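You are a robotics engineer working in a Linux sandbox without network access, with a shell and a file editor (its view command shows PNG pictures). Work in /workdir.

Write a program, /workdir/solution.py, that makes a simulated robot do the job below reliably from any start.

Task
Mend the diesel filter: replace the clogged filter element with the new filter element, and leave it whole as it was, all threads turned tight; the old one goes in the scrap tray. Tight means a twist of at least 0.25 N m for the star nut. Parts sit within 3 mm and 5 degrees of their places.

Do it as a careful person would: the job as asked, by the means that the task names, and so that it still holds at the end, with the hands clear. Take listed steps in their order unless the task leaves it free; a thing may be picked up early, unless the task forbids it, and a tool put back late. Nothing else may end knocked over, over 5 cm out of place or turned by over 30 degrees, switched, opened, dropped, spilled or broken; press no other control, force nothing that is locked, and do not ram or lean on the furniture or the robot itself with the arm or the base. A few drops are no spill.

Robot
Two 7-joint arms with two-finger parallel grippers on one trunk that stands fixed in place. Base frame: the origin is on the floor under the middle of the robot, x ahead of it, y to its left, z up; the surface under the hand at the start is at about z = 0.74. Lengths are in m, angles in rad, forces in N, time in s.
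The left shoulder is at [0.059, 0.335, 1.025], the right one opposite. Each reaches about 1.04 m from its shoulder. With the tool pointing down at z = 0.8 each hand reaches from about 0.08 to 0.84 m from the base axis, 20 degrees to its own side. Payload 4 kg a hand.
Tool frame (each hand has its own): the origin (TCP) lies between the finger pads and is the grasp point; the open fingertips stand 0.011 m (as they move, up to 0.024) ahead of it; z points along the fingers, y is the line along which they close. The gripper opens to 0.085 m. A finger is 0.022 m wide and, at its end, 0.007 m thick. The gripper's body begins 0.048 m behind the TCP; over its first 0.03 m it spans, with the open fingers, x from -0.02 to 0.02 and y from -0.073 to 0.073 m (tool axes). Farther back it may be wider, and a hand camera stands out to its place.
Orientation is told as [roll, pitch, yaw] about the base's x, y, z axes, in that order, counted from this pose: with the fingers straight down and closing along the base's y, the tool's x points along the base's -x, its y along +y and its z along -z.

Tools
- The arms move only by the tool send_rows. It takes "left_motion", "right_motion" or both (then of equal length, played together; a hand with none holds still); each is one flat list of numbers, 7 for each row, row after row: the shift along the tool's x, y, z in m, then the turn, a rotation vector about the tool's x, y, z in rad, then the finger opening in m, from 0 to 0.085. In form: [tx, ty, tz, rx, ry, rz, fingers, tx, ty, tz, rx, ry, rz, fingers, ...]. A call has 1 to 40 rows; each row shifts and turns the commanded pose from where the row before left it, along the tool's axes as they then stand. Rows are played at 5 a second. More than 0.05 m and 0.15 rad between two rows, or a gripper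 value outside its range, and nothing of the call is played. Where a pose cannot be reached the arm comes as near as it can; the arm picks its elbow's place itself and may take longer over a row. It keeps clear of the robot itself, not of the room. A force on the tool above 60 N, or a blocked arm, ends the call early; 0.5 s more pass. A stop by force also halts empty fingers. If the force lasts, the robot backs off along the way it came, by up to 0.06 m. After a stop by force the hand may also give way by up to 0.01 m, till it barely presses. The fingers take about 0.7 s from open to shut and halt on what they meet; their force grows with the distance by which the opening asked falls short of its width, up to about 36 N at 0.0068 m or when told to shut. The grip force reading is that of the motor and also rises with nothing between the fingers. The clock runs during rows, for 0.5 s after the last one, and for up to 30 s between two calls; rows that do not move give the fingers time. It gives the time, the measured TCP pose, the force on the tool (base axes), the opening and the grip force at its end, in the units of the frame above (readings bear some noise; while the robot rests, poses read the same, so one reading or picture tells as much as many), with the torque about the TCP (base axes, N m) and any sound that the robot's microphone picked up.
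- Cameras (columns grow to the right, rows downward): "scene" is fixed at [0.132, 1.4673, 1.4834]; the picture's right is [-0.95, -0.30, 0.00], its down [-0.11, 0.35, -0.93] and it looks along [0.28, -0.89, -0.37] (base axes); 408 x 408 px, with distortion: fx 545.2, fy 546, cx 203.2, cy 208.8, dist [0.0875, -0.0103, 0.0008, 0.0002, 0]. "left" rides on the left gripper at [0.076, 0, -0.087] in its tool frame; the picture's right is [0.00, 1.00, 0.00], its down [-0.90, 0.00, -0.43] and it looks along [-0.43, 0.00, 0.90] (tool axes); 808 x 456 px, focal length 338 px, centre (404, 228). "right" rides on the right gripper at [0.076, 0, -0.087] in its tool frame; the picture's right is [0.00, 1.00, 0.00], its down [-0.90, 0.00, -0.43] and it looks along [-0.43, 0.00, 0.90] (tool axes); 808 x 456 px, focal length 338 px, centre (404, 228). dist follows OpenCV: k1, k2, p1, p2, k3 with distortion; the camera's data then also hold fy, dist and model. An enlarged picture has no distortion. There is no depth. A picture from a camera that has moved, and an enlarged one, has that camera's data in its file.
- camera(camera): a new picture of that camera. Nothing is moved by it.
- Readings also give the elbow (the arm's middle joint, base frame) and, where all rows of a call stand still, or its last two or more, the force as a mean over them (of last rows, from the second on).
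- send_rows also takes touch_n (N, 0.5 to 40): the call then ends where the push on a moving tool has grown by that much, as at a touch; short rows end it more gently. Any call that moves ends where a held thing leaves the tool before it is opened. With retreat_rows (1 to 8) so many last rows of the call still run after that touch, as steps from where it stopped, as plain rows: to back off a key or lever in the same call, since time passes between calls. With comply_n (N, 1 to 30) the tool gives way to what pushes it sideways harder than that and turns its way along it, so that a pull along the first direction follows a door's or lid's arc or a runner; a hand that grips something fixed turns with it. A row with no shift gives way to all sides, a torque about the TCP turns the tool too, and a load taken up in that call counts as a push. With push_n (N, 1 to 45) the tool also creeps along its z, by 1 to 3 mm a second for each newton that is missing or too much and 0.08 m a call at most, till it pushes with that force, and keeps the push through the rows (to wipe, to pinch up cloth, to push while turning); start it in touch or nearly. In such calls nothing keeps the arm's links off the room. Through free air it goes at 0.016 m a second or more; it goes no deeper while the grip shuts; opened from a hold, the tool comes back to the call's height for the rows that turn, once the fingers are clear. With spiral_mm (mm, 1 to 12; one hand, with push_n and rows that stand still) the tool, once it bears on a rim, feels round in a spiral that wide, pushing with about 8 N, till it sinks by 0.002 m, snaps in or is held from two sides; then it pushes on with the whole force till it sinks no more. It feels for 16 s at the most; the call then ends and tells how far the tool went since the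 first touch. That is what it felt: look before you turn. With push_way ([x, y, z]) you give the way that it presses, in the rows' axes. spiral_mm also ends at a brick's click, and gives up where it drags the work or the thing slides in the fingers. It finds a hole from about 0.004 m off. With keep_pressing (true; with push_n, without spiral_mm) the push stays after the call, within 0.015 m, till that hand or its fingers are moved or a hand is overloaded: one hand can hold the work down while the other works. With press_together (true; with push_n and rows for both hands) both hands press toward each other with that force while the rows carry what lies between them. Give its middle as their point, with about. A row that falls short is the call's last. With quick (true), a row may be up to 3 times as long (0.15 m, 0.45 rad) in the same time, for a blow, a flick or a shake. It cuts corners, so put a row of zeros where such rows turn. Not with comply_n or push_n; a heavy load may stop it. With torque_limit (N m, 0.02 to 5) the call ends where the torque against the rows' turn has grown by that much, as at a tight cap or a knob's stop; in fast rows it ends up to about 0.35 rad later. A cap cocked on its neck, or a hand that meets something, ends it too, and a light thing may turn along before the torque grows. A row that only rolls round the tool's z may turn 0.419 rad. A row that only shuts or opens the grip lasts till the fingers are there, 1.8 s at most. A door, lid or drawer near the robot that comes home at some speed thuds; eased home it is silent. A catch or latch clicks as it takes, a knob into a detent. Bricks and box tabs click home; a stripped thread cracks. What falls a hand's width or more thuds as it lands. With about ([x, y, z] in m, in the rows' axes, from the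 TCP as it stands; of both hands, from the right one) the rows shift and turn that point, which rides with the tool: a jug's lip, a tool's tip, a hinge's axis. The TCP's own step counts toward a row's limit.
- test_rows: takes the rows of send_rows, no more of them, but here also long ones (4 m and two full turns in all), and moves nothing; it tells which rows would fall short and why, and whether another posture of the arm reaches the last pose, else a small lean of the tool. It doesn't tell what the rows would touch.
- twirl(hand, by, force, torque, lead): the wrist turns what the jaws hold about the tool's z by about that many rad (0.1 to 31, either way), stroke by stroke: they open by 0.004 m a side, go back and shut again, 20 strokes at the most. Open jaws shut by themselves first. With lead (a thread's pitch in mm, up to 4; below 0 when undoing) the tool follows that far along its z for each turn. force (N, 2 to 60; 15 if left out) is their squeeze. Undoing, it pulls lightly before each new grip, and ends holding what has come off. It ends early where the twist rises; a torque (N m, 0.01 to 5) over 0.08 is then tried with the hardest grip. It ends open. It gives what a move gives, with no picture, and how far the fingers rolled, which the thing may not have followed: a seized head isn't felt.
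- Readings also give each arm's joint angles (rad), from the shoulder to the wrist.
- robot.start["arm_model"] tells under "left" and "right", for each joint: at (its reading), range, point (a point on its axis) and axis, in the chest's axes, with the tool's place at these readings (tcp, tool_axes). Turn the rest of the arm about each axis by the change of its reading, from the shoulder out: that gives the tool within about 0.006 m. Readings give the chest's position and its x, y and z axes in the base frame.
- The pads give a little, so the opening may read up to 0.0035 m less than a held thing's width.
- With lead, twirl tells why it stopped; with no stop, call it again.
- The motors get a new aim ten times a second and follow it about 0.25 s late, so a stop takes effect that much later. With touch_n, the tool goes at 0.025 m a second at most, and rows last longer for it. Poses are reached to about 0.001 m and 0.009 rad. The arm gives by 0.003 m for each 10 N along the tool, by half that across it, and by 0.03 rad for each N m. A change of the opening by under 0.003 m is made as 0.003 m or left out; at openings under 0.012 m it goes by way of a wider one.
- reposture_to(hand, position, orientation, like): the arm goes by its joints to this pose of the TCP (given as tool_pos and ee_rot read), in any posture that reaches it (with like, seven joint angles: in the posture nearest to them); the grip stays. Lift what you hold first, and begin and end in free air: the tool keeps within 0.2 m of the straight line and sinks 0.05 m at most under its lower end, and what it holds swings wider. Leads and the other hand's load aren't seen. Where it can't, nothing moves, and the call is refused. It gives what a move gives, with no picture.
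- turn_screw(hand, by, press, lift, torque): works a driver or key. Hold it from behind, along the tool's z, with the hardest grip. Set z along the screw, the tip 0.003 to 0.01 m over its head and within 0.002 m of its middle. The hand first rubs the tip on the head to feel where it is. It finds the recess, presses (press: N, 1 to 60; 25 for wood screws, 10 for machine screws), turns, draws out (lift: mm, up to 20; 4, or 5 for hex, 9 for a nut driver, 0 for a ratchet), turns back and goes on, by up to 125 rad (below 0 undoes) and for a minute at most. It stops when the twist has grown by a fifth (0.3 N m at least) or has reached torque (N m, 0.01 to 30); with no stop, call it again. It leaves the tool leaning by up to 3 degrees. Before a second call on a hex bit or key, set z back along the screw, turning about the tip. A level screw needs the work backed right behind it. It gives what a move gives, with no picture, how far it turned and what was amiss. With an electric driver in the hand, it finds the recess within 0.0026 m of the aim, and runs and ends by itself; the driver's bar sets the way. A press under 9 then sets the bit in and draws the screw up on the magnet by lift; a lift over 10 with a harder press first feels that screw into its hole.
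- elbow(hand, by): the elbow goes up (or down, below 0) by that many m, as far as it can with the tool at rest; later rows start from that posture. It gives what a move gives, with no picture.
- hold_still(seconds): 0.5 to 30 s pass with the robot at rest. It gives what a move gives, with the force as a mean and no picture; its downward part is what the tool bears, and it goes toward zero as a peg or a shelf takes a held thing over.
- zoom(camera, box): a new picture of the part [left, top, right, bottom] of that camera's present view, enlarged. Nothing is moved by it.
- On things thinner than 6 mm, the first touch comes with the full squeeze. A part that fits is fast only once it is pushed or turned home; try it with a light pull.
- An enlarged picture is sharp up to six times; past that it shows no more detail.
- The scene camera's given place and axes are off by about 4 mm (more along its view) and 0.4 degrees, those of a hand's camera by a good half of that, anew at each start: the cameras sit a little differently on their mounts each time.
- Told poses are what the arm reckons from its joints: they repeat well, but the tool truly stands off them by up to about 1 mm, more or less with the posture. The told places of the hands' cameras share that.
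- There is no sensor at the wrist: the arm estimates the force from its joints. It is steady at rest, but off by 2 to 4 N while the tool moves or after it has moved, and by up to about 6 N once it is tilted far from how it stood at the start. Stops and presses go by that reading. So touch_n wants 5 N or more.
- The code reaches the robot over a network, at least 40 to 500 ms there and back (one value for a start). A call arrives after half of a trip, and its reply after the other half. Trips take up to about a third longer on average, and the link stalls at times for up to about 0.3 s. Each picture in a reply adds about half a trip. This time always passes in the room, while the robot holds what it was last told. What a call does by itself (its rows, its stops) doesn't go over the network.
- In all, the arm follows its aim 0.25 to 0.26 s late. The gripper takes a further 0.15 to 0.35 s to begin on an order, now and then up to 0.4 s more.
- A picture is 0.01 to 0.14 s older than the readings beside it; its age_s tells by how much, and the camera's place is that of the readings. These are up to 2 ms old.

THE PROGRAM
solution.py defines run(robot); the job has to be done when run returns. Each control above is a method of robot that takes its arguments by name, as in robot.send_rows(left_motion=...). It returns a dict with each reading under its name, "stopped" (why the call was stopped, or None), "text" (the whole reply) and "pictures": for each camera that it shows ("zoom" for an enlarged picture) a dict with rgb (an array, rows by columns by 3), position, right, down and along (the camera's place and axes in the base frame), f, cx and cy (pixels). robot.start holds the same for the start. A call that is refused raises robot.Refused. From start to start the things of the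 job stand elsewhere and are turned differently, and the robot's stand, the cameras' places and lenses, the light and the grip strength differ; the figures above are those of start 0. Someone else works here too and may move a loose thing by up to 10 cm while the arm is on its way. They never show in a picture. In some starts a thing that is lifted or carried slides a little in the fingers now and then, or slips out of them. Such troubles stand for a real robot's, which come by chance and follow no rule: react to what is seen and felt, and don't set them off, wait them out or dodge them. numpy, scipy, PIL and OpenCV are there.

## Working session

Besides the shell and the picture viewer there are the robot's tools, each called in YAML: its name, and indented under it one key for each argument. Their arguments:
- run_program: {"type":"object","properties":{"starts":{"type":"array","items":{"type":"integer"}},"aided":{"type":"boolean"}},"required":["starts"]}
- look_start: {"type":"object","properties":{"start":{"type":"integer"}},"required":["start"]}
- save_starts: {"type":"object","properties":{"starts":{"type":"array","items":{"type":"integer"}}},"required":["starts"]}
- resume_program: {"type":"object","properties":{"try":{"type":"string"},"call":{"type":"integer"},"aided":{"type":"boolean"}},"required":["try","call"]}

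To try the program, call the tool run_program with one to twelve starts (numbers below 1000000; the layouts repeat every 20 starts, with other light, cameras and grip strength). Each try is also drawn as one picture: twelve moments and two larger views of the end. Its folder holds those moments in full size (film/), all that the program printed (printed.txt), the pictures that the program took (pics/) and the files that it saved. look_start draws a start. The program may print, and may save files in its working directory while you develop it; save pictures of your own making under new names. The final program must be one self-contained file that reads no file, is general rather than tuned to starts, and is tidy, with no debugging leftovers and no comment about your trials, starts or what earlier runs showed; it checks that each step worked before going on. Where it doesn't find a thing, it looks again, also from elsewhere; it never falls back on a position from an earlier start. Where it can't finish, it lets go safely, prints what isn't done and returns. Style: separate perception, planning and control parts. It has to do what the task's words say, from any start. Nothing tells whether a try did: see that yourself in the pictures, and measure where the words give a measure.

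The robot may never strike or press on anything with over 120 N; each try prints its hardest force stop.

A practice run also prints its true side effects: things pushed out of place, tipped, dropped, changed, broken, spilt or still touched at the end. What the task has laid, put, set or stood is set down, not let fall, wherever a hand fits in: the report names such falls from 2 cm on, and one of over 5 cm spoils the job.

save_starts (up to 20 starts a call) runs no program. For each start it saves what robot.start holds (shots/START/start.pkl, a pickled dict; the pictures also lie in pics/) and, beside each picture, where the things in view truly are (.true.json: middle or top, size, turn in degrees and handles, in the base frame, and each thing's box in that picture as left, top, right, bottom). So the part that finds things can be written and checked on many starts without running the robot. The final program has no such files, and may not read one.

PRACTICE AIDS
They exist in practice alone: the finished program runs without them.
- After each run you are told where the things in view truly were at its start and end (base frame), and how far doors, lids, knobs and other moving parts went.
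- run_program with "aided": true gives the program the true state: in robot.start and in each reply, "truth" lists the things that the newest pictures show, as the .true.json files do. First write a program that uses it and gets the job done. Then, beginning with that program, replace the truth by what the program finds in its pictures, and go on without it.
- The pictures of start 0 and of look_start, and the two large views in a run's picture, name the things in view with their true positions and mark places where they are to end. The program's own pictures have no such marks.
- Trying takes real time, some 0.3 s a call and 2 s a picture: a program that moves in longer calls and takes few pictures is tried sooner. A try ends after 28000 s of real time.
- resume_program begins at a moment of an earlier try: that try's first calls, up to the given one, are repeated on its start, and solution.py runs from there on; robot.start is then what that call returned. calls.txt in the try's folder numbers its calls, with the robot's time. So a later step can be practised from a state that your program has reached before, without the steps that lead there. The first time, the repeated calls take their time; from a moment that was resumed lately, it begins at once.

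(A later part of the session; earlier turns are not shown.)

```bash
cd /workdir; cat src/a_geometry.py src/b_models.py
```

```text
"""Mend the diesel filter: fit the new element and put the clogged one in the scrap tray.

The left arm does the work, guided by its hand camera; the right arm stands aside.
Sections: geometry, part models, perception, planning, control, the job.
Lengths are in metres and angles in radians, unless a name says otherwise.
"""
from contextlib import suppress
from dataclasses import dataclass, replace
from functools import cache
from itertools import chain, islice, product

import cv2
import numpy as np
from scipy.optimize import least_squares
from scipy.spatial.transform import Rotation

# ======================================================================================
# Geometry
# ======================================================================================

MM = 0.001
TURN = 2 * np.pi
UP = np.array([0.0, 0.0, 1.0])
TOOL_DOWN = np.diag([-1.0, 1.0, -1.0])


def rotation(vector):
    return Rotation.from_rotvec(vector).as_matrix()


def rotation_vector(matrix):
    return Rotation.from_matrix(matrix).as_rotvec()


def unit(vectors):
    return vectors / np.maximum(np.linalg.norm(vectors, axis=-1, keepdims=True), 1e-12)


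def at_height(point, z):
    return np.array([point[0], point[1], z])


def flat_distance(a, b):
    return float(np.hypot(a[0] - b[0], a[1] - b[1]))


def nearest_angle(angle, near, period=TURN):
    """The angle that equals `angle` up to whole periods and lies closest to `near`."""
    return angle + period * np.round((near - angle) / period)


class Pose:
    """A place `p` and axes `R`."""

    def __init__(self, p, R=np.eye(3)):
        self.p = np.array(p, float)
        self.R = np.array(R, float)

    @staticmethod
    def upright(p, yaw=0.0):
        return Pose(p, rotation(yaw * UP))

    @staticmethod
    def of_tool(p, yaw, tilt=0.0):
        """Fingers down, then leaned by `tilt` towards the heading `yaw`."""
        return Pose(p, rotation(yaw * UP) @ rotation([0, -tilt, 0]) @ TOOL_DOWN)

    @property
    def yaw(self):
        return float(np.arctan2(-self.R[0, 1], self.R[1, 1]))

    @property
    def lean(self):
        return float(np.arccos(np.clip(self.R[2, 2], -1, 1)))

    @property
    def is_fallen(self):
        return self.lean > 0.6

    def to_world(self, points):
        return np.asarray(points) @ self.R.T + self.p

    def to_local(self, points):
        return (np.asarray(points) - self.p) @ self.R

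    def inverse(self):
        return Pose(-self.p @ self.R, self.R.T)

    def __matmul__(self, other):
        return Pose(self.to_world(other.p), self.R @ other.R)

    def shifted(self, shift):
        return Pose(self.p + shift, self.R)

    def at_height(self, z):
        return Pose(at_height(self.p, z), self.R)

    def nudged(self, change):
        """Shifted by change[:3] and turned in place by the rotation vector change[3:]."""
        return Pose(self.p + change[:3], rotation(change[3:]) @ self.R)


# ======================================================================================
# Part models. Figures are in millimetres, from the middle of the part's foot.
# ======================================================================================

def edge_loop(x, y, z, seen="top"):
    """Rows of (point, tangent, facing) along a closed, counter-clockwise outline.

    A sample shows when its facing points to the eye: from the "top", from the "bottom", where
    the wall of the outline is in sight ("near") or where it is not ("far").
    """
    points = np.column_stack([x, y, np.full(len(x), z)]) * MM
    tangents = unit(np.roll(points, -1, 0) - np.roll(points, 1, 0))
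    outward = np.cross(tangents, UP)
    facing = {"top": 0 * outward + UP, "bottom": 0 * outward - UP, "near": outward, "far": -outward}[seen]
    return np.hstack([points, tangents, facing])


def ring(radius, z, seen="top"):
    angles = np.linspace(0, TURN, int(np.clip(2.5 * radius, 24, 80)), endpoint=False)
    return edge_loop(radius * np.cos(angles), radius * np.sin(angles), z, seen)


def star_radius(angles):
    return sum(c * np.cos(5 * k * angles) for k, c in enumerate((18.63, 2.68, -0.56, 0.13)))


def star(z, seen="top"):
    angles = np.linspace(0, TURN, 100, endpoint=False)
    return edge_loop(star_radius(angles) * np.cos(angles), star_radius(angles) * np.sin(angles), z, seen)


def coil(lift):
    turns = np.linspace(0, 5, 120)
    z = np.interp(turns, (0, 1, 4, 5), (0, 2.2, 21.3, 23.5)) + lift
    return edge_loop(10.2 * np.cos(TURN * turns), 10.2 * np.sin(TURN * turns), z, "near")[1:-1]


def rectangle(half_x, half_y, z, seen="top"):
    run = np.linspace(-0.88, 0.88, 24)
    one = np.ones_like(run)
    loop = edge_loop(half_x * np.r_[one, -run, -one, run], half_y * np.r_[run, one, -run, -one], z, seen)
    return loop.reshape(4, -1, 9)[:, 1:-1].reshape(-1, 9)


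def wall(*profile, scale=np.ones_like):
    """A grid of points and normals on the wall with this rising (radius, z) profile.
    It is round, unless `scale` varies the radius with the angle."""
    def spokes(offset):
        angles = np.linspace(0, TURN, 73) + offset
        return (scale(angles) * [np.cos(angles), np.sin(angles), 0 * angles]).T[:, None]

    profile = np.array(profile, float) * MM
    rows = [(*(start + share * run), *unit(run)) for start, run in zip(profile, np.diff(profile, axis=0))
            for share in np.linspace(0, 1, 2 + int(np.linalg.norm(run) / (3 * MM)))]
    radius, z, outward, upward = np.transpose(rows)[..., None]
    normals = np.cross(spokes(0.01) - spokes(-0.01), outward * spokes(0) + upward * UP)
    return radius * spokes(0) + z * UP, unit(normals)


def patch(*circles):
    """Points on these (radius, z) circles of a part's surface, at which its colour is read."""
    return np.vstack([ring(radius, z)[::3, :3] for radius, z in circles])


class Shape:
    """What a camera sees of a part: edges, round walls, and the solid that hides things."""

    def __init__(self, loops, walls=(), solid=((0, 0), (0, 1))):
        self.loops = np.vstack(loops)
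        self.walls = list(walls)
        radius, z = np.array(solid, float).T * MM
        self.levels = np.arange(z[0], z[-1] + 0.1 * MM, MM)
        self.radii = np.interp(self.levels, z, radius)

    @property
    def skin(self):
        """Points all over the walls."""
        return np.vstack([grid.reshape(-1, 3) for grid, _ in self.walls])

    def under(self, other, height, with_edges):
        """This shape with another standing in it on the same axis, `height` up."""
        lift = height * UP
        loops = [self.loops, other.loops + np.r_[lift, np.zeros(6)]] if with_edges else [self.loops]
        levels = np.arange(self.levels[0], max(self.levels[-1], other.levels[-1] + height) + 0.1 * MM, MM)
        radii = np.maximum(np.interp(levels, self.levels, self.radii, 0, 0),
                           np.interp(levels - height, other.levels, other.radii, 0, 0))
        return Shape(loops, self.walls + [(grid + lift, normals) for grid, normals in other.walls],
                     np.column_stack([radii, levels]) / MM)

    def edges(self, eye):
        """Points and tangents of the edges that face `eye`, all in the part's frame."""
        loops = self.loops[np.sum(self.loops[:, 6:] * (eye - self.loops[:, :3]), 1) > 0]
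        points, tangents = [loops[:, :3]], [loops[:, 3:6]]
        for grid, normals in self.walls:
            facing = np.sum(normals * (eye - grid), -1)
            for a, b in ((np.s_[:-1], np.s_[1:]), (np.s_[:, :-1], np.s_[:, 1:])):
                turns = facing[a] * facing[b] < 0
                share = (facing[a][turns] / (facing[a] - facing[b])[turns])[:, None]
                point = grid[a][turns] * (1 - share) + grid[b][turns] * share
                normal = normals[a][turns] * (1 - share) + normals[b][turns] * share
                points.append(point)
                tangents.append(unit(np.cross(normal, eye - point)))
        return np.vstack(points), np.vstack(tangents)

    def hides(self, points, eye, margin):
        """Which points the solid, grown by `margin`, hides from `eye` (in the part's frame)."""
        rays = eye - points
        share = (self.levels - points[:, 2:]) / np.where(abs(rays[:, 2:]) < MM, MM, rays[:, 2:])
        off_axis = np.hypot(points[:, :1] + share * rays[:, :1], points[:, 1:2] + share * rays[:, 1:2])
        between = (share * np.linalg.norm(rays, axis=1, keepdims=True) > MM) & (share < 1)
        return np.any(between & (off_axis < self.radii + margin), 1)


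@dataclass(eq=False, repr=False)
class Part:
    """A thing of the job: its shape, where and what its colour is, and how it is gripped."""
    name: str
    shape: Shape
    patch: np.ndarray
    colour: str
    height: float
    radius: float
    period: float = 0.0         # yaw after which it looks the same; 0 for round parts
    seat: float = 0.0           # its foot above the filter's foot when it is in place
    seat_margin: float = 2.2 * MM   # how far off that height it may be seen there
    grip_height: float = 0.0    # the TCP above its foot
    grip_width: float = 0.0
    clearance: float = 10 * MM  # kept over the stud's tip: more than it can slide without leaving the fingers
    mouth: float = 0.0          # the stud's tip above its foot when the tip meets its hole
    least_support: float = 0.48     # share of its visible edges that a picture has to confirm
    least_visible: float = 0.4      # share of its edges that has to be in sight
    waists: tuple = ()              # the heights at which it can be pinched when it has fallen
    reversible: bool = False        # whether either end may be its top
    fallen: "Part" = None           # how it looks and is gripped when it doesn't stand upright
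    rests: tuple = ()               # the (lean, spin) in which it can then lie, in degrees

    def seen_as(self, pose):
        return self.fallen if pose.is_fallen and self.fallen else self

    def middle(self, pose):
        return pose.to_world(self.seen_as(pose).height / 2 * UP)

    def alike(self, pose):
        """The poses that leave it lying just as this one does."""
        return [pose] + [pose @ Pose(self.height * UP, np.diag([1, -1, -1]))] * self.reversible

    def post(self, pose):
        """The x, y, radius and top of an upright cylinder round it."""
        middle, half = self.middle(pose), self.seen_as(pose).height / 2
        cos, sin = abs(np.cos(pose.lean)), np.sin(pose.lean)
        return (*middle[:2], np.hypot(self.radius, half * sin), middle[2] + half * cos + self.radius * sin)

    def resting(self, axes, spot):
        """Its pose with these axes, its middle above the spot and its lowest point level with it."""
        lowest = np.min(self.fallen.shape.skin @ axes[2])
        return Pose(spot - at_height(self.middle(Pose(0 * UP, axes)), lowest), axes)

    def can_fall(self, rests, **changes):
        """This part, able to lie in these rests, in which it differs by these changes."""
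        return replace(self, rests=rests, fallen=replace(self, period=TURN, **changes))


DOME_WALL = [(33.7, 12)] + [(16 + 17.7 * np.cos(a), 56.7 + 19.7 * np.sin(a)) for a in np.linspace(0, np.pi / 2, 8)]
DOME_PROFILE = [(31.6, 0), (31.6, 6), (40.5, 6.1), (40.5, 10.4), (34.3, 10.5), *DOME_WALL[1:], (15, 76.5), (15, 85)]
CARTRIDGE = Shape([ring(28, 80), ring(4.3, 80), ring(27.6, 0, "near")], [wall((27.5, 6), (27.5, 74))],
                  [(27.3, 0), (27.3, 79)])
LYING_CARTRIDGE = dict(shape=Shape([ring(4.3, 80), ring(4.3, 0, "bottom")], [wall((9, 0), (27.7, 0), (27.7, 80), (9, 80))],
                                   [(27.3, 1), (27.3, 79)]),
                       patch=patch((27, 20), (27, 60)), waists=(52,), reversible=True)

BOARD = Part("board", Shape([rectangle(160, 400, 12)]), rectangle(120, 340, 12)[:, :3], "wood",
             12 * MM, 430 * MM, period=TURN / 2)
TRAY = Part("scrap tray", Shape([rectangle(64, 74, 2, "near"), rectangle(65, 75, 29, "far")]),
            rectangle(56, 66, 24)[::3, :3], "red", 30 * MM, 95 * MM, period=TURN / 2, least_visible=0.3)
BOWL = Part("filter bowl",
            Shape([rectangle(59.8, 85, 0, "near"), rectangle(60, 85, 10.7, "far"), ring(35.5, 75), ring(38.3, 75),
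                   ring(41, 75, "far"), ring(3, 165)],
                  solid=[(38, 12), (38, 64), (41, 66), (41, 74), (4, 74.1), (4, 164)]),
            rectangle(54, 79, 11)[::2, :3], "blue", 165 * MM, 100 * MM, period=TURN / 2, least_visible=0.2)
OLD_ELEMENT = Part("clogged element", CARTRIDGE, patch((12, 80), (22, 80)), "dark", 80 * MM, 28 * MM,
                   seat=26 * MM, grip_height=77 * MM, grip_width=56 * MM, clearance=26 * MM, least_support=0.55
                   ).can_fall([(65, 0), (90, 0)], **LYING_CARTRIDGE, colour="soot")
NEW_ELEMENT = Part("new element", CARTRIDGE, patch((12, 80), (22, 80)), "brass", 80 * MM, 28 * MM,
                   seat=26 * MM, grip_height=85 * MM, grip_width=56 * MM, clearance=15 * MM, least_support=0.55
                   ).can_fall([(65, 0), (90, 0)], **LYING_CARTRIDGE, colour="yellow")
PLATE = Part("pressure plate",
             Shape([ring(24, 13), ring(20.9, 13), ring(23.5, 2, "near")],
                   solid=[(23, 0), (23, 12), (12, 12.1), (12, 30)]),
             patch((22.5, 13)), "brass", 30 * MM, 24 * MM,
             seat=106 * MM, grip_height=23 * MM, grip_width=47 * MM, least_support=0.6
             ).can_fall([(40, 0), (65, 0), (90, 0), (115, 0), (150, 0), (180, 0)], height=13 * MM, waists=(6.5,), patch=patch((10, 0), (19, 0), (23, 6)),
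                        shape=Shape([ring(4.3, 0, "bottom"), ring(20.9, 13)], [wall((9, 0), (23.7, 0), (23.7, 13), (9, 13))],
                                    [(23, 1), (23, 12)]))
SPRING = Part("spring",
              Shape([ring(11, 24, "far"), ring(11, 1.5, "near"), ring(8.8, 24, "near"), ring(8.8, 1.5, "far")],
                    [wall((11, 2), (11, 24))]),
              patch((10.3, 4), (10.3, 13), (10.3, 22)), "steel", 26 * MM, 12 * MM,
              seat=110 * MM, seat_margin=8 * MM, grip_height=34 * MM, grip_width=22.4 * MM, clearance=14 * MM
              ).can_fall([(90, 0), (90, 120), (90, 240)], waists=(16,), reversible=True,
                         shape=Shape([coil(0), coil(2.5)], [wall((11.4, 0), (11.4, 26))]))
DOME = Part("dome",
            Shape([ring(41, 8.3, "near"), ring(41, 10.2, "far"), ring(15.3, 85), ring(4.3, 85)], [wall(*DOME_WALL)],
                  [(33, 0), (33, 8), (41, 8.3), (41, 10.2), *DOME_WALL, (15.3, 84.5)]),
            patch((25, 73)), "green", 85 * MM, 41 * MM,
            seat=69 * MM, grip_height=98 * MM, grip_width=31.5 * MM, mouth=72 * MM, least_visible=0.3
            ).can_fall([(72, 0), (97, 0), (122, 0), (150, 0), (180, 0)], waists=(48, 30), grip_width=67 * MM, patch=patch((33, 20), (33, 55)),
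                       shape=Shape([ring(4.3, 85)], [wall((30, 0), *DOME_PROFILE, (9, 85))], DOME_PROFILE))
NUT = Part("star nut", Shape([star(25, "far"), star(12, "near")], solid=[(8, 0), (8, 12), (16, 12.1), (16, 24)]),
           patch((4, 25), (8, 25)), "dark", 25 * MM, 22 * MM,
           period=TURN / 5, seat=154 * MM, grip_height=30 * MM, grip_width=39.6 * MM,
           clearance=17 * MM, least_support=0.65, least_visible=0.6
           ).can_fall([(180, 0), (160, 0), (46, 0), (53, 36), (90, 36), (125, 0)], waists=(18.5,), patch=patch((14, 12), (14, 25)),
                      least_support=0.57,
                      shape=Shape([ring(4, 0, "bottom"), ring(10.1, 0, "bottom")],
                                  [wall((10.1, 0), (10.1, 12)), wall((0.9, 12), (1, 12), (1, 25), (0.9, 25), scale=star_radius)],
                                  [(10, 1), (10, 12), (17, 12.1), (17, 24)]))

BOWL_POSTS = [(np.array([x, y, 0]) * MM, radius * MM, top * MM) for side in (1, -1)     # base plate and unions
              for x, y, radius, top in ((30, side * 55, 38, 12), (-30, side * 55, 38, 12), (0, side * 60, 22, 50))]
SPRING_COIL = ring(10.3, 29)[:, :3]     # the spring's top coil, from the foot of the plate that carries it
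NUT_PITCH = 1.25 * MM
NUT_TRAVEL = 7.5 * MM                   # from its seat to the thread's start
NUT_OFF_CENTRE = 1.3 * MM               # held by one lobe against two, its axis lies this far off the TCP
BENCH_HEIGHT = 0.74
BOARD_TOP = BENCH_HEIGHT + BOARD.height
TRAY_FLOOR = 4 * MM
BASE_PLATE = 11 * MM


def assembly(mounted):
    """The bowl with these parts in place, as one part. The nut's turn is left open."""
    shape = BOWL.shape
    for part in mounted:
        shape = shape.under(part.shape, part.seat, with_edges=part is not NUT)
    return replace(BOWL, shape=shape, height=max([BOWL.height] + [part.seat + part.height for part in mounted]))
```

```bash
cd /workdir; cat src/c_perception.py
```

```text
# ======================================================================================
# Perception
# ======================================================================================

REACHES = (2 * MM, MM, 0.6 * MM)      # how far from the model a fit seeks edges, round by round
WIDE_REACHES = (4 * MM, 2.5 * MM, 1.5 * MM, MM, 0.6 * MM)


@dataclass
class Body:
    """A shape at a pose; `slack` is how far a fit may shift and turn it (0 holds it fixed)."""
    shape: Shape
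    pose: Pose
    slack: tuple = (0,) * 6


class View:
    """A picture and its camera. For a hand camera, `tool` and `opening` place the fingers,
    and `mount` is the camera's shift and turn from its told place, in the tool's axes."""

    def __init__(self, picture, tool=None, opening=0.0, mount=np.zeros(6)):
        self.rgb = cv2.GaussianBlur(picture["rgb"].astype(np.float32), (0, 0), 0.8)
        self.vivid = 3 * self.rgb - 2 * self.rgb.mean(2, keepdims=True)     # edges of hue outweigh those of shade
        self.told = Pose(picture["position"], np.column_stack([picture[k] for k in ("right", "down", "along")]))
        self.focal = picture["f"]
        self.centre = np.array([picture["cx"], picture["cy"]])
        self.tool = tool
        self.set_mount(mount)
        self.clear = np.zeros(self.rgb.shape[:2], np.uint8)
        self.clear[3:-3, 3:-3] = 1
        if tool is not None:
            for corners in finger_blocks(opening):
                outline = cv2.convexHull(self.project(tool.to_world(corners)).astype(np.int32))
                cv2.fillConvexPoly(self.clear, outline, 0)

    def camera_with(self, mount):
        if self.tool is None:
            return self.told
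        return self.told.nudged((np.reshape(mount, (2, 3)) @ self.tool.R.T).ravel())

    def set_mount(self, mount):
        self.mount = np.array(mount)
        self.camera = self.camera_with(mount)

    def project(self, points, camera=None):
        local = (camera or self.camera).to_local(points)
        return local[..., :2] / np.maximum(local[..., 2:], 0.01) * self.focal + self.centre

    def pixel_size(self, point):
        return float(np.linalg.norm(point - self.camera.p)) / self.focal

    def shows(self, pixels):
        return sample(self.clear, pixels, cv2.INTER_NEAREST) > 0

    def normals(self, points, tangents):
        along = unit(self.project(points + 0.1 * MM * tangents) - self.project(points))
        return np.stack([-along[..., 1], along[..., 0]], -1)

    def nearest_edges(self, pixels, normals, reach):
        """Offset along each normal to the likeliest edge within `reach` pixels, and its contrast."""
        steps = np.arange(-np.ceil(reach) - 1.5, np.ceil(reach) + 1.6, 0.5)
        colours = sample(self.vivid, pixels[:, None] + steps[:, None] * normals[:, None])
        contrast = np.linalg.norm(colours[:, 2:] - colours[:, :-2], axis=2) / (colours[:, 1:-1].mean(2) + 40)
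        before, middle, after = contrast[:, :-2], contrast[:, 1:-1], contrast[:, 2:]
        steps = steps[2:-2]
        merit = (middle >= before) * (middle > after) * middle / (middle + 0.1) * np.exp(-(steps / reach) ** 2)
        best = np.arange(len(pixels)), merit.argmax(1)
        bend = np.minimum(before[best] - 2 * middle[best] + after[best], -1e-6)
        offsets = steps[best[1]] + np.clip(0.25 * (before[best] - after[best]) / bend, -0.5, 0.5)
        return offsets, middle[best] * (merit[best] > 0)

    def edge_directions(self, blur):
        """Per pixel, the doubled angle of the edge normal as a vector, long for clear edges."""
        smooth = cv2.GaussianBlur(self.vivid, (0, 0), max(0.4, 0.4 * blur))
        dx, dy = (cv2.Sobel(smooth, -1, *order) / (8 * (smooth.mean(2, keepdims=True) + 40))
                  for order in ((1, 0), (0, 1)))
        doubled = np.dstack([(dx * dx - dy * dy).sum(2), (2 * dx * dy).sum(2)])
        doubled /= np.linalg.norm(doubled, axis=2, keepdims=True) + 0.06 ** 2
        return cv2.GaussianBlur(doubled * self.clear[..., None], (0, 0), 0.7 * blur)


def sample(image, pixels, how=cv2.INTER_LINEAR):
    """The image's values at any array of (column, row) places; 0 outside."""
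    places = np.asarray(pixels, np.float32).reshape(-1, 2)
    padded = np.pad(places, ((0, 512 - len(places) % 512), (0, 0))).reshape(-1, 512, 2)
    values = cv2.remap(image, padded, None, how).reshape(-1, *image.shape[2:])
    return values[:len(places)].reshape(np.shape(pixels)[:-1] + image.shape[2:])


def finger_reach(opening):
    """How far the fingertips stand ahead of the TCP."""
    return (8 + 13 * np.sqrt(max(0.0, 1 - (opening / 0.086) ** 2))) * MM


def finger_blocks(opening):
    """Corners, in the tool's frame, of the blocks that enclose the fingers and their links."""
    pad, tip = opening / 2 / MM, finger_reach(opening) / MM
    sections = np.array([(tip + 1, 12, pad - 1, pad + 9), (tip - 12, 13, pad - 1, pad + 16),
                         (tip - 36, 14, pad - 1, pad + 20), (tip - 38, 21, pad - 6, pad + 25),
                         (-55, 22, 0, 75)])
    for side in (1, -1):
        for pair in zip(sections, sections[1:]):
            yield MM * np.array([(x, side * y, z) for z, half, *span in pair for x in (-half, half) for y in span])


def in_sight(points, view, screens):
    """Which points the picture shows, with these bodies in the way."""
    seen = view.shows(view.project(points))
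    for screen in screens:
        seen &= ~screen.shape.hides(screen.pose.to_local(points), screen.pose.to_local(view.camera.p), 1.5 * MM)
    return seen


def facing_edges(body, view):
    """The body's edge points and tangents that it doesn't itself hide, in the base frame."""
    eye = body.pose.to_local(view.camera.p)
    points, tangents = body.shape.edges(eye)
    free = ~body.shape.hides(points, eye, -0.5 * MM)
    return body.pose.to_world(points[free]), tangents[free] @ body.pose.R.T


def facing_patch(part, pose, view):
    """The points for reading the part's colour that it doesn't itself hide, in the base frame."""
    return pose.to_world(part.patch[~part.shape.hides(part.patch, pose.to_local(view.camera.p), -3 * MM)])


def match_edges(body, view, screens, reach):
    """Pairs the body's visible edge points with edges of the picture up to `reach` away."""
    points, tangents = facing_edges(body, view)
    seen = in_sight(points, view, screens)
    points, normals = points[seen], view.normals(points[seen], tangents[seen])
    pixels = view.project(points)
    offsets, contrast = view.nearest_edges(pixels, normals, max(2.0, reach / view.pixel_size(body.pose.p)))
    return body.pose.to_local(points), normals, np.sum(pixels * normals, 1) + offsets, offsets, contrast


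def fit(bodies, views, screens=(), reaches=REACHES, mount_slack=(0,) * 6):
    """Moves the bodies, and the camera's mount if it has slack, onto the pictures' edges."""
    starts = [body.pose for body in bodies]
    mount = views[0].mount
    slack = np.array([body.slack for body in bodies] + [mount_slack], float)

    def changes(scaled):
        change = np.zeros_like(slack)
        change[slack > 0] = scaled * slack[slack > 0]
        return change

    def misfit(scaled):
        change = changes(scaled)
        errors = []
        for index, view, (points, normals, found, _, contrast) in matches:
            pixels = view.project(starts[index].nudged(change[index]).to_world(points),
                                  view.camera_with(mount + change[-1]))
            error = np.sum(pixels * normals, 1) - found
            errors.append(np.sign(error) * np.sqrt(np.log1p((error / softness) ** 2)) * contrast / (contrast + 0.1))
        return np.concatenate(errors + [scaled])

    scaled = np.zeros(np.count_nonzero(slack))
    for reach in reaches:
        softness = max(0.7, 0.4 * reach / views[0].pixel_size(starts[0].p))
        matches = [(index, view, match_edges(body, view, [*screens, *bodies[:index], *bodies[index + 1:]], reach))
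                   for index, body in enumerate(bodies) for view in views]
        scaled = least_squares(misfit, scaled, x_scale="jac", ftol=1e-4, max_nfev=15).x
        change = changes(scaled)
        for body, start, step in zip(bodies, starts, change):
            body.pose = start.nudged(step)
        for view in views:
            view.set_mount(mount + change[-1])


def support(body, view, screens=()):
    """Of the body's edge samples: how many the picture confirms, how many it shows, and how many face it."""
    _, _, _, offsets, contrast = match_edges(body, view, screens, MM)
    close = abs(offsets) < max(1.0, 0.35 * MM / view.pixel_size(body.pose.p))
    confirmed = np.sum(close * np.clip(contrast / 0.06 - 0.5, 0, 1))
    return confirmed, max(len(offsets), 20), len(facing_edges(body, view)[0])


class Palette:
    """Tells the colours of the job apart by their tint against that of the wooden board."""

    RANGES = {"wood": (-0.08, 0.25, -0.25, 0.3), "brass": (-0.35, -0.06, -0.6, -0.03),
              "dark": (-0.3, -0.08, 0.14, 0.45), "green": (-2, -0.35, -0.4, 0.3),
              "blue": (-2, -0.3, 0.45, 2), "red": (0.4, 3, -0.2, 0.6), "yellow": (-0.1, 0.3, -1.9, -0.3),
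              "soot": (-0.3, 0.2, -0.1, 0.45), "steel": (-0.3, -0.04, 0.07, 0.45)}

    def __init__(self, view):
        """Until the board is found, its tint is judged by the bench, which fills the view and is greyer."""
        self.wood = np.median(self.tint(view.rgb[view.clear > 0]), 0) + [0.01, -0.08]
        self.brightness = np.median(view.rgb[view.clear > 0, 1])

    @staticmethod
    def tint(colours):
        return np.log((colours[..., ::2] + 4) / (colours[..., 1:2] + 4))

    def adapt(self, view, board):
        pixels = view.project(board.to_world(BOARD.patch))
        self.wood = np.median(self.tint(sample(view.rgb, pixels[view.shows(pixels)])), 0)

    def mask(self, colour, view):
        """Where the picture has this colour. Brass also counts where it glares; steel only as wire."""
        red, blue = np.moveaxis(self.tint(view.rgb) - self.wood, -1, 0)
        low_red, high_red, low_blue, high_blue = self.RANGES[colour]
        within = (low_red < red) & (red < high_red) & (low_blue < blue) & (blue < high_blue)
        glare = view.rgb[..., :2].min(-1) > min(235, 1.7 * self.brightness)
        if colour == "steel":
            return self._near_wires(view, within) * view.clear
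        return np.float32(within | glare if colour == "brass" else within & ~glare) * view.clear

    @staticmethod
    def _near_wires(view, within):
        """The surroundings of the thin, bright lines that lie within this mask, lettering on blue apart."""
        width = int(4 * MM / view.pixel_size(at_height(view.camera.p, BOARD_TOP))) | 1
        disc = cv2.getStructuringElement(cv2.MORPH_ELLIPSE, (width + 2, width + 2))
        ground = cv2.morphologyEx(view.rgb, cv2.MORPH_OPEN, disc)
        wires = within & (view.rgb[..., 2] > 1.2 * ground[..., 2] + 8) & (ground[..., 2] < 1.15 * ground[..., 0])
        return cv2.dilate(np.float32(wires), disc)


class Finder:
    """Finds parts in one picture, in which the bodies `screens` may hide them."""

    def __init__(self, view, palette, screens=()):
        self.view, self.screens = view, list(screens)
        self.mask = cache(lambda colour: palette.mask(colour, view))
        self.directions = cache(view.edge_directions)

    def locate(self, part, guess, radius, spread=0.0, lean=0.0, floor=None):
        """The part's pose within `radius` and `spread` (of yaw) of the guess, or None.
        The search follows the heights that `floor` tells, if that is given."""
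        model, found = part.seen_as(guess), []
        lean = max(lean, 0.2 * guess.is_fallen)
        slack = (10 * MM, 10 * MM, 3 * MM, lean, lean, 0.2 if model.period else 0)
        count = 4 if radius > 20 * MM else 1
        for pose in self._candidates(model, guess, radius, min(spread, model.period / 2), count, floor):
            body = Body(model.shape, pose, slack)
            fit([body], [self.view], self.screens, WIDE_REACHES if lean > 0.1 else REACHES)
            found.append(body.pose)
        return next(iter(self.ranked(part, found)), None)

    def locate_loose(self, part, near, radius, floor):
        """The poses, standing or lying, that the picture allows for the part round this place."""
        spot = at_height(near, floor(near))
        found = [self.locate(part, Pose(spot), radius, TURN, floor=floor)
                 or self.locate(part, Pose(spot), radius, TURN, 0.2, floor)]
        for lean, spin in part.rests:
            axes = Rotation.from_euler("zy", (spin, lean), degrees=True).as_matrix()
            found.append(self.locate(part, part.resting(axes, spot), radius, TURN, floor=floor))
        return found

    def ranked(self, part, poses, weight=lambda pose: 1.0):
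        """Those of the poses (or None) that the picture confirms, the best first and one for each place."""
        merits = {pose: self.merit(part, pose) * weight(pose) for pose in poses if pose is not None}
        kept = []
        for pose in sorted(merits, key=merits.get, reverse=True):
            if merits[pose] > 0 and all(flat_distance(part.middle(pose), part.middle(other)) > 20 * MM for other in kept):
                kept.append(pose)
        return kept

    def merit(self, part, pose):
        """How well the picture confirms the part at this pose; 0 where it doesn't."""
        part = part.seen_as(pose)
        confirmed, shown, facing = support(Body(part.shape, pose), self.view, self.screens)
        points = facing_patch(part, pose, self.view)
        points = points[in_sight(points, self.view, self.screens)]
        coloured = np.sum(sample(self.mask(part.colour), self.view.project(points))) / max(len(points), 3)
        sure = confirmed > part.least_support * shown and shown > part.least_visible * facing and coloured > 0.45
        return (confirmed - 0.4 * shown) * sure

    def _candidates(self, part, guess, radius, spread, count, floor=None):
        """The best poses of a grid search by colour and edge direction, narrowed step by step."""
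        pixel = self.view.pixel_size(guess.p)
        step = max(min(radius / 20, part.radius / 8), min(1.5 * pixel, radius / 4))
        run = np.arange(-round(radius / step), round(radius / step) + 1) * step
        x, y = np.meshgrid(run, run)
        shifts = np.dstack([x, y, 0 * x])[np.hypot(x, y) <= radius + step / 2]
        middle = Pose(guess.to_world(part.height / 2 * UP))
        if floor:
            shifts[:, 2] = floor(middle.p + shifts) - floor(middle.p)
        colour = self._colour_shares(part, guess, shifts)
        shifts = shifts[colour > 0.25 * colour.max()]
        if not len(shifts):
            return
        turns = min(12 if guess.is_fallen else 7, int(np.ceil(spread * part.radius / max(step, 2 * MM))))
        poses = [Pose.upright(middle.p, yaw) @ middle.inverse() @ guess
                 for yaw in np.linspace(-spread, spread, 2 * turns + 1)]
        directions = self.directions(max(round(step / pixel), 1))
        scores = np.array([self._scores(part, pose, shifts, directions) for pose in poses])
        for _ in range(count):
            turn, cell = np.unravel_index(scores.argmax(), scores.shape)
            if scores[turn, cell] <= 0:
                return
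            pose = poses[turn].shifted(shifts[cell])
            scores[max(turn - 2, 0):turn + 3, np.linalg.norm(shifts - shifts[cell], axis=1) < max(3 * step, 10 * MM)] = 0
            if step > 1.6 * pixel:
                yield from self._candidates(part, pose, 3 * step, 1.2 * spread / max(turns, 1), 1)
            else:
                yield pose

    def _colour_shares(self, part, pose, shifts):
        points = facing_patch(part, pose, self.view)[::1 + len(part.patch) // 24] + shifts[:, None]
        return sample(self.mask(part.colour), self.view.project(points)).sum(1) / max(points.shape[1], 1)

    def _scores(self, part, pose, shifts, directions):
        view = self.view
        colour = self._colour_shares(part, pose, shifts)
        likely = colour > min(0.4, 0.6 * colour.max())
        points, tangents = facing_edges(Body(part.shape, pose), view)
        stride = 1 + len(points) // 100
        points = points[::stride] + shifts[likely, None]
        x, y = np.moveaxis(view.normals(points, tangents[::stride]), -1, 0)
        found = sample(directions, view.project(points))
        scores = np.zeros(len(shifts))
        scores[likely] = np.mean(found[..., 0] * (x * x - y * y) + found[..., 1] * 2 * x * y, 1) + 0.15 * colour[likely]
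        return scores

    def locate_held(self, part, guess, closing_axis):
        """The pose of a part in the fingers, which may have slid down or swung about their closing axis."""
        middle = part.grip_height * UP
        for swing in (0, 0.1, -0.1, 0.2, -0.2, 0.35, -0.35):
            axes = rotation(swing * closing_axis) @ guess.R
            swung = Pose(guess.to_world(middle) - axes @ middle, axes)
            found = [self.locate(part, swung.shifted(-slide * MM * UP), 8 * MM, 0.3, lean=0.1) for slide in (0, 5, 10)]
            found = self.ranked(part, found, lambda pose: np.exp(-abs(pose.p[2] - guess.p[2]) / (60 * MM)))
            if not found:
                continue
            pose = found[0]
            if np.linalg.norm(pose.R[:, 2] - guess.R[:, 2]) * part.height < 0.8 * MM:
                unswung = rotation(np.cross(pose.R[:, 2], guess.R[:, 2])) @ pose.R
                return self.locate(part, Pose(pose.p, unswung), 2 * MM) or pose
            return pose
        return None

    def share(self, colour, points):
        """For each row of points: how many of them show, and how many show this colour (as shares)."""
        seen = in_sight(points.reshape(-1, 3), self.view, self.screens).reshape(points.shape[:-1])
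        return seen.mean(-1), np.mean(seen * sample(self.mask(colour), self.view.project(points)), -1)


class Eye:
    """The hand camera of an arm."""

    def __init__(self, robot, arm):
        self.robot, self.arm = robot, arm
        self.mount = np.zeros(6)
        self.first = View(robot.start["pictures"][arm.side], arm.pose, arm.width)
        self.palette = Palette(self.first)
        self.in_tool = arm.pose.inverse() @ self.first.told

    def look(self, screens=(), close_on=None):
        """A Finder for a new picture: the whole one, or one enlarged on the body `close_on`."""
        box = self._box_round(close_on) if close_on else None
        if box:
            picture = self.robot.zoom(camera=self.arm.side, box=box)["pictures"]["zoom"]
        else:
            picture = self.robot.camera(camera=self.arm.side)["pictures"][self.arm.side]
        return Finder(View(picture, self.arm.pose, self.arm.width, self.mount), self.palette, screens)

    def _box_round(self, body):
        size = np.array(self.first.rgb.shape[1::-1])
        pixels = self.first.project(body.pose.to_world(body.shape.loops[:, :3]), self.arm.pose @ self.in_tool)
        low, high = np.clip(pixels.min(0) - 25, 0, size), np.clip(pixels.max(0) + 25, 0, size)
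        share = max(np.max((high - low) / size), 0.45)
        if share > 0.9:
            return None
        corner = np.clip((low + high - share * size) / 2, 0, (1 - share) * size)
        return [int(value) for value in (*corner, *(corner + share * size))]

    def calibrate(self, sightings, mounted, foot_height):
        """Sets the camera's mount from (finder, filter pose) pairs taken with the wrist turned
        differently, and gives the filter's pose. Only the true mount lets them all agree."""
        views = [finder.view for finder, _ in sightings]
        middle = at_height(np.mean([pose.p for _, pose in sightings], 0), foot_height)
        shift = np.mean([(middle - pose.p) @ finder.view.tool.R for finder, pose in sightings], 0)
        for view in views:
            view.set_mount(np.r_[shift, 0, 0, 0])
        mount_slack = (3 * MM,) * 3 + (0.004,) * 3
        standing = (5 * MM, 5 * MM, 0.2 * MM, 0, 0, 0.1)
        bodies = [Body(assembly(mounted).shape, Pose(middle, sightings[0][1].R), standing)]
        fit(bodies, views, reaches=np.array([4, 2.5, 1.5, 1]) * MM, mount_slack=mount_slack)
        nut = Finder(views[-1], self.palette).locate(NUT, bodies[0].pose.shifted(NUT.seat * UP), 6 * MM, TURN)
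        if nut is not None:
            bodies = [Body(assembly(mounted[:-1]).shape, bodies[0].pose, standing),
                      Body(NUT.shape, Pose(at_height(nut.p, foot_height + NUT.seat), nut.R), standing)]
            fit(bodies, views, mount_slack=mount_slack)
        self.mount = views[0].mount
        self.first.set_mount(self.mount)
        return bodies[0].pose
```

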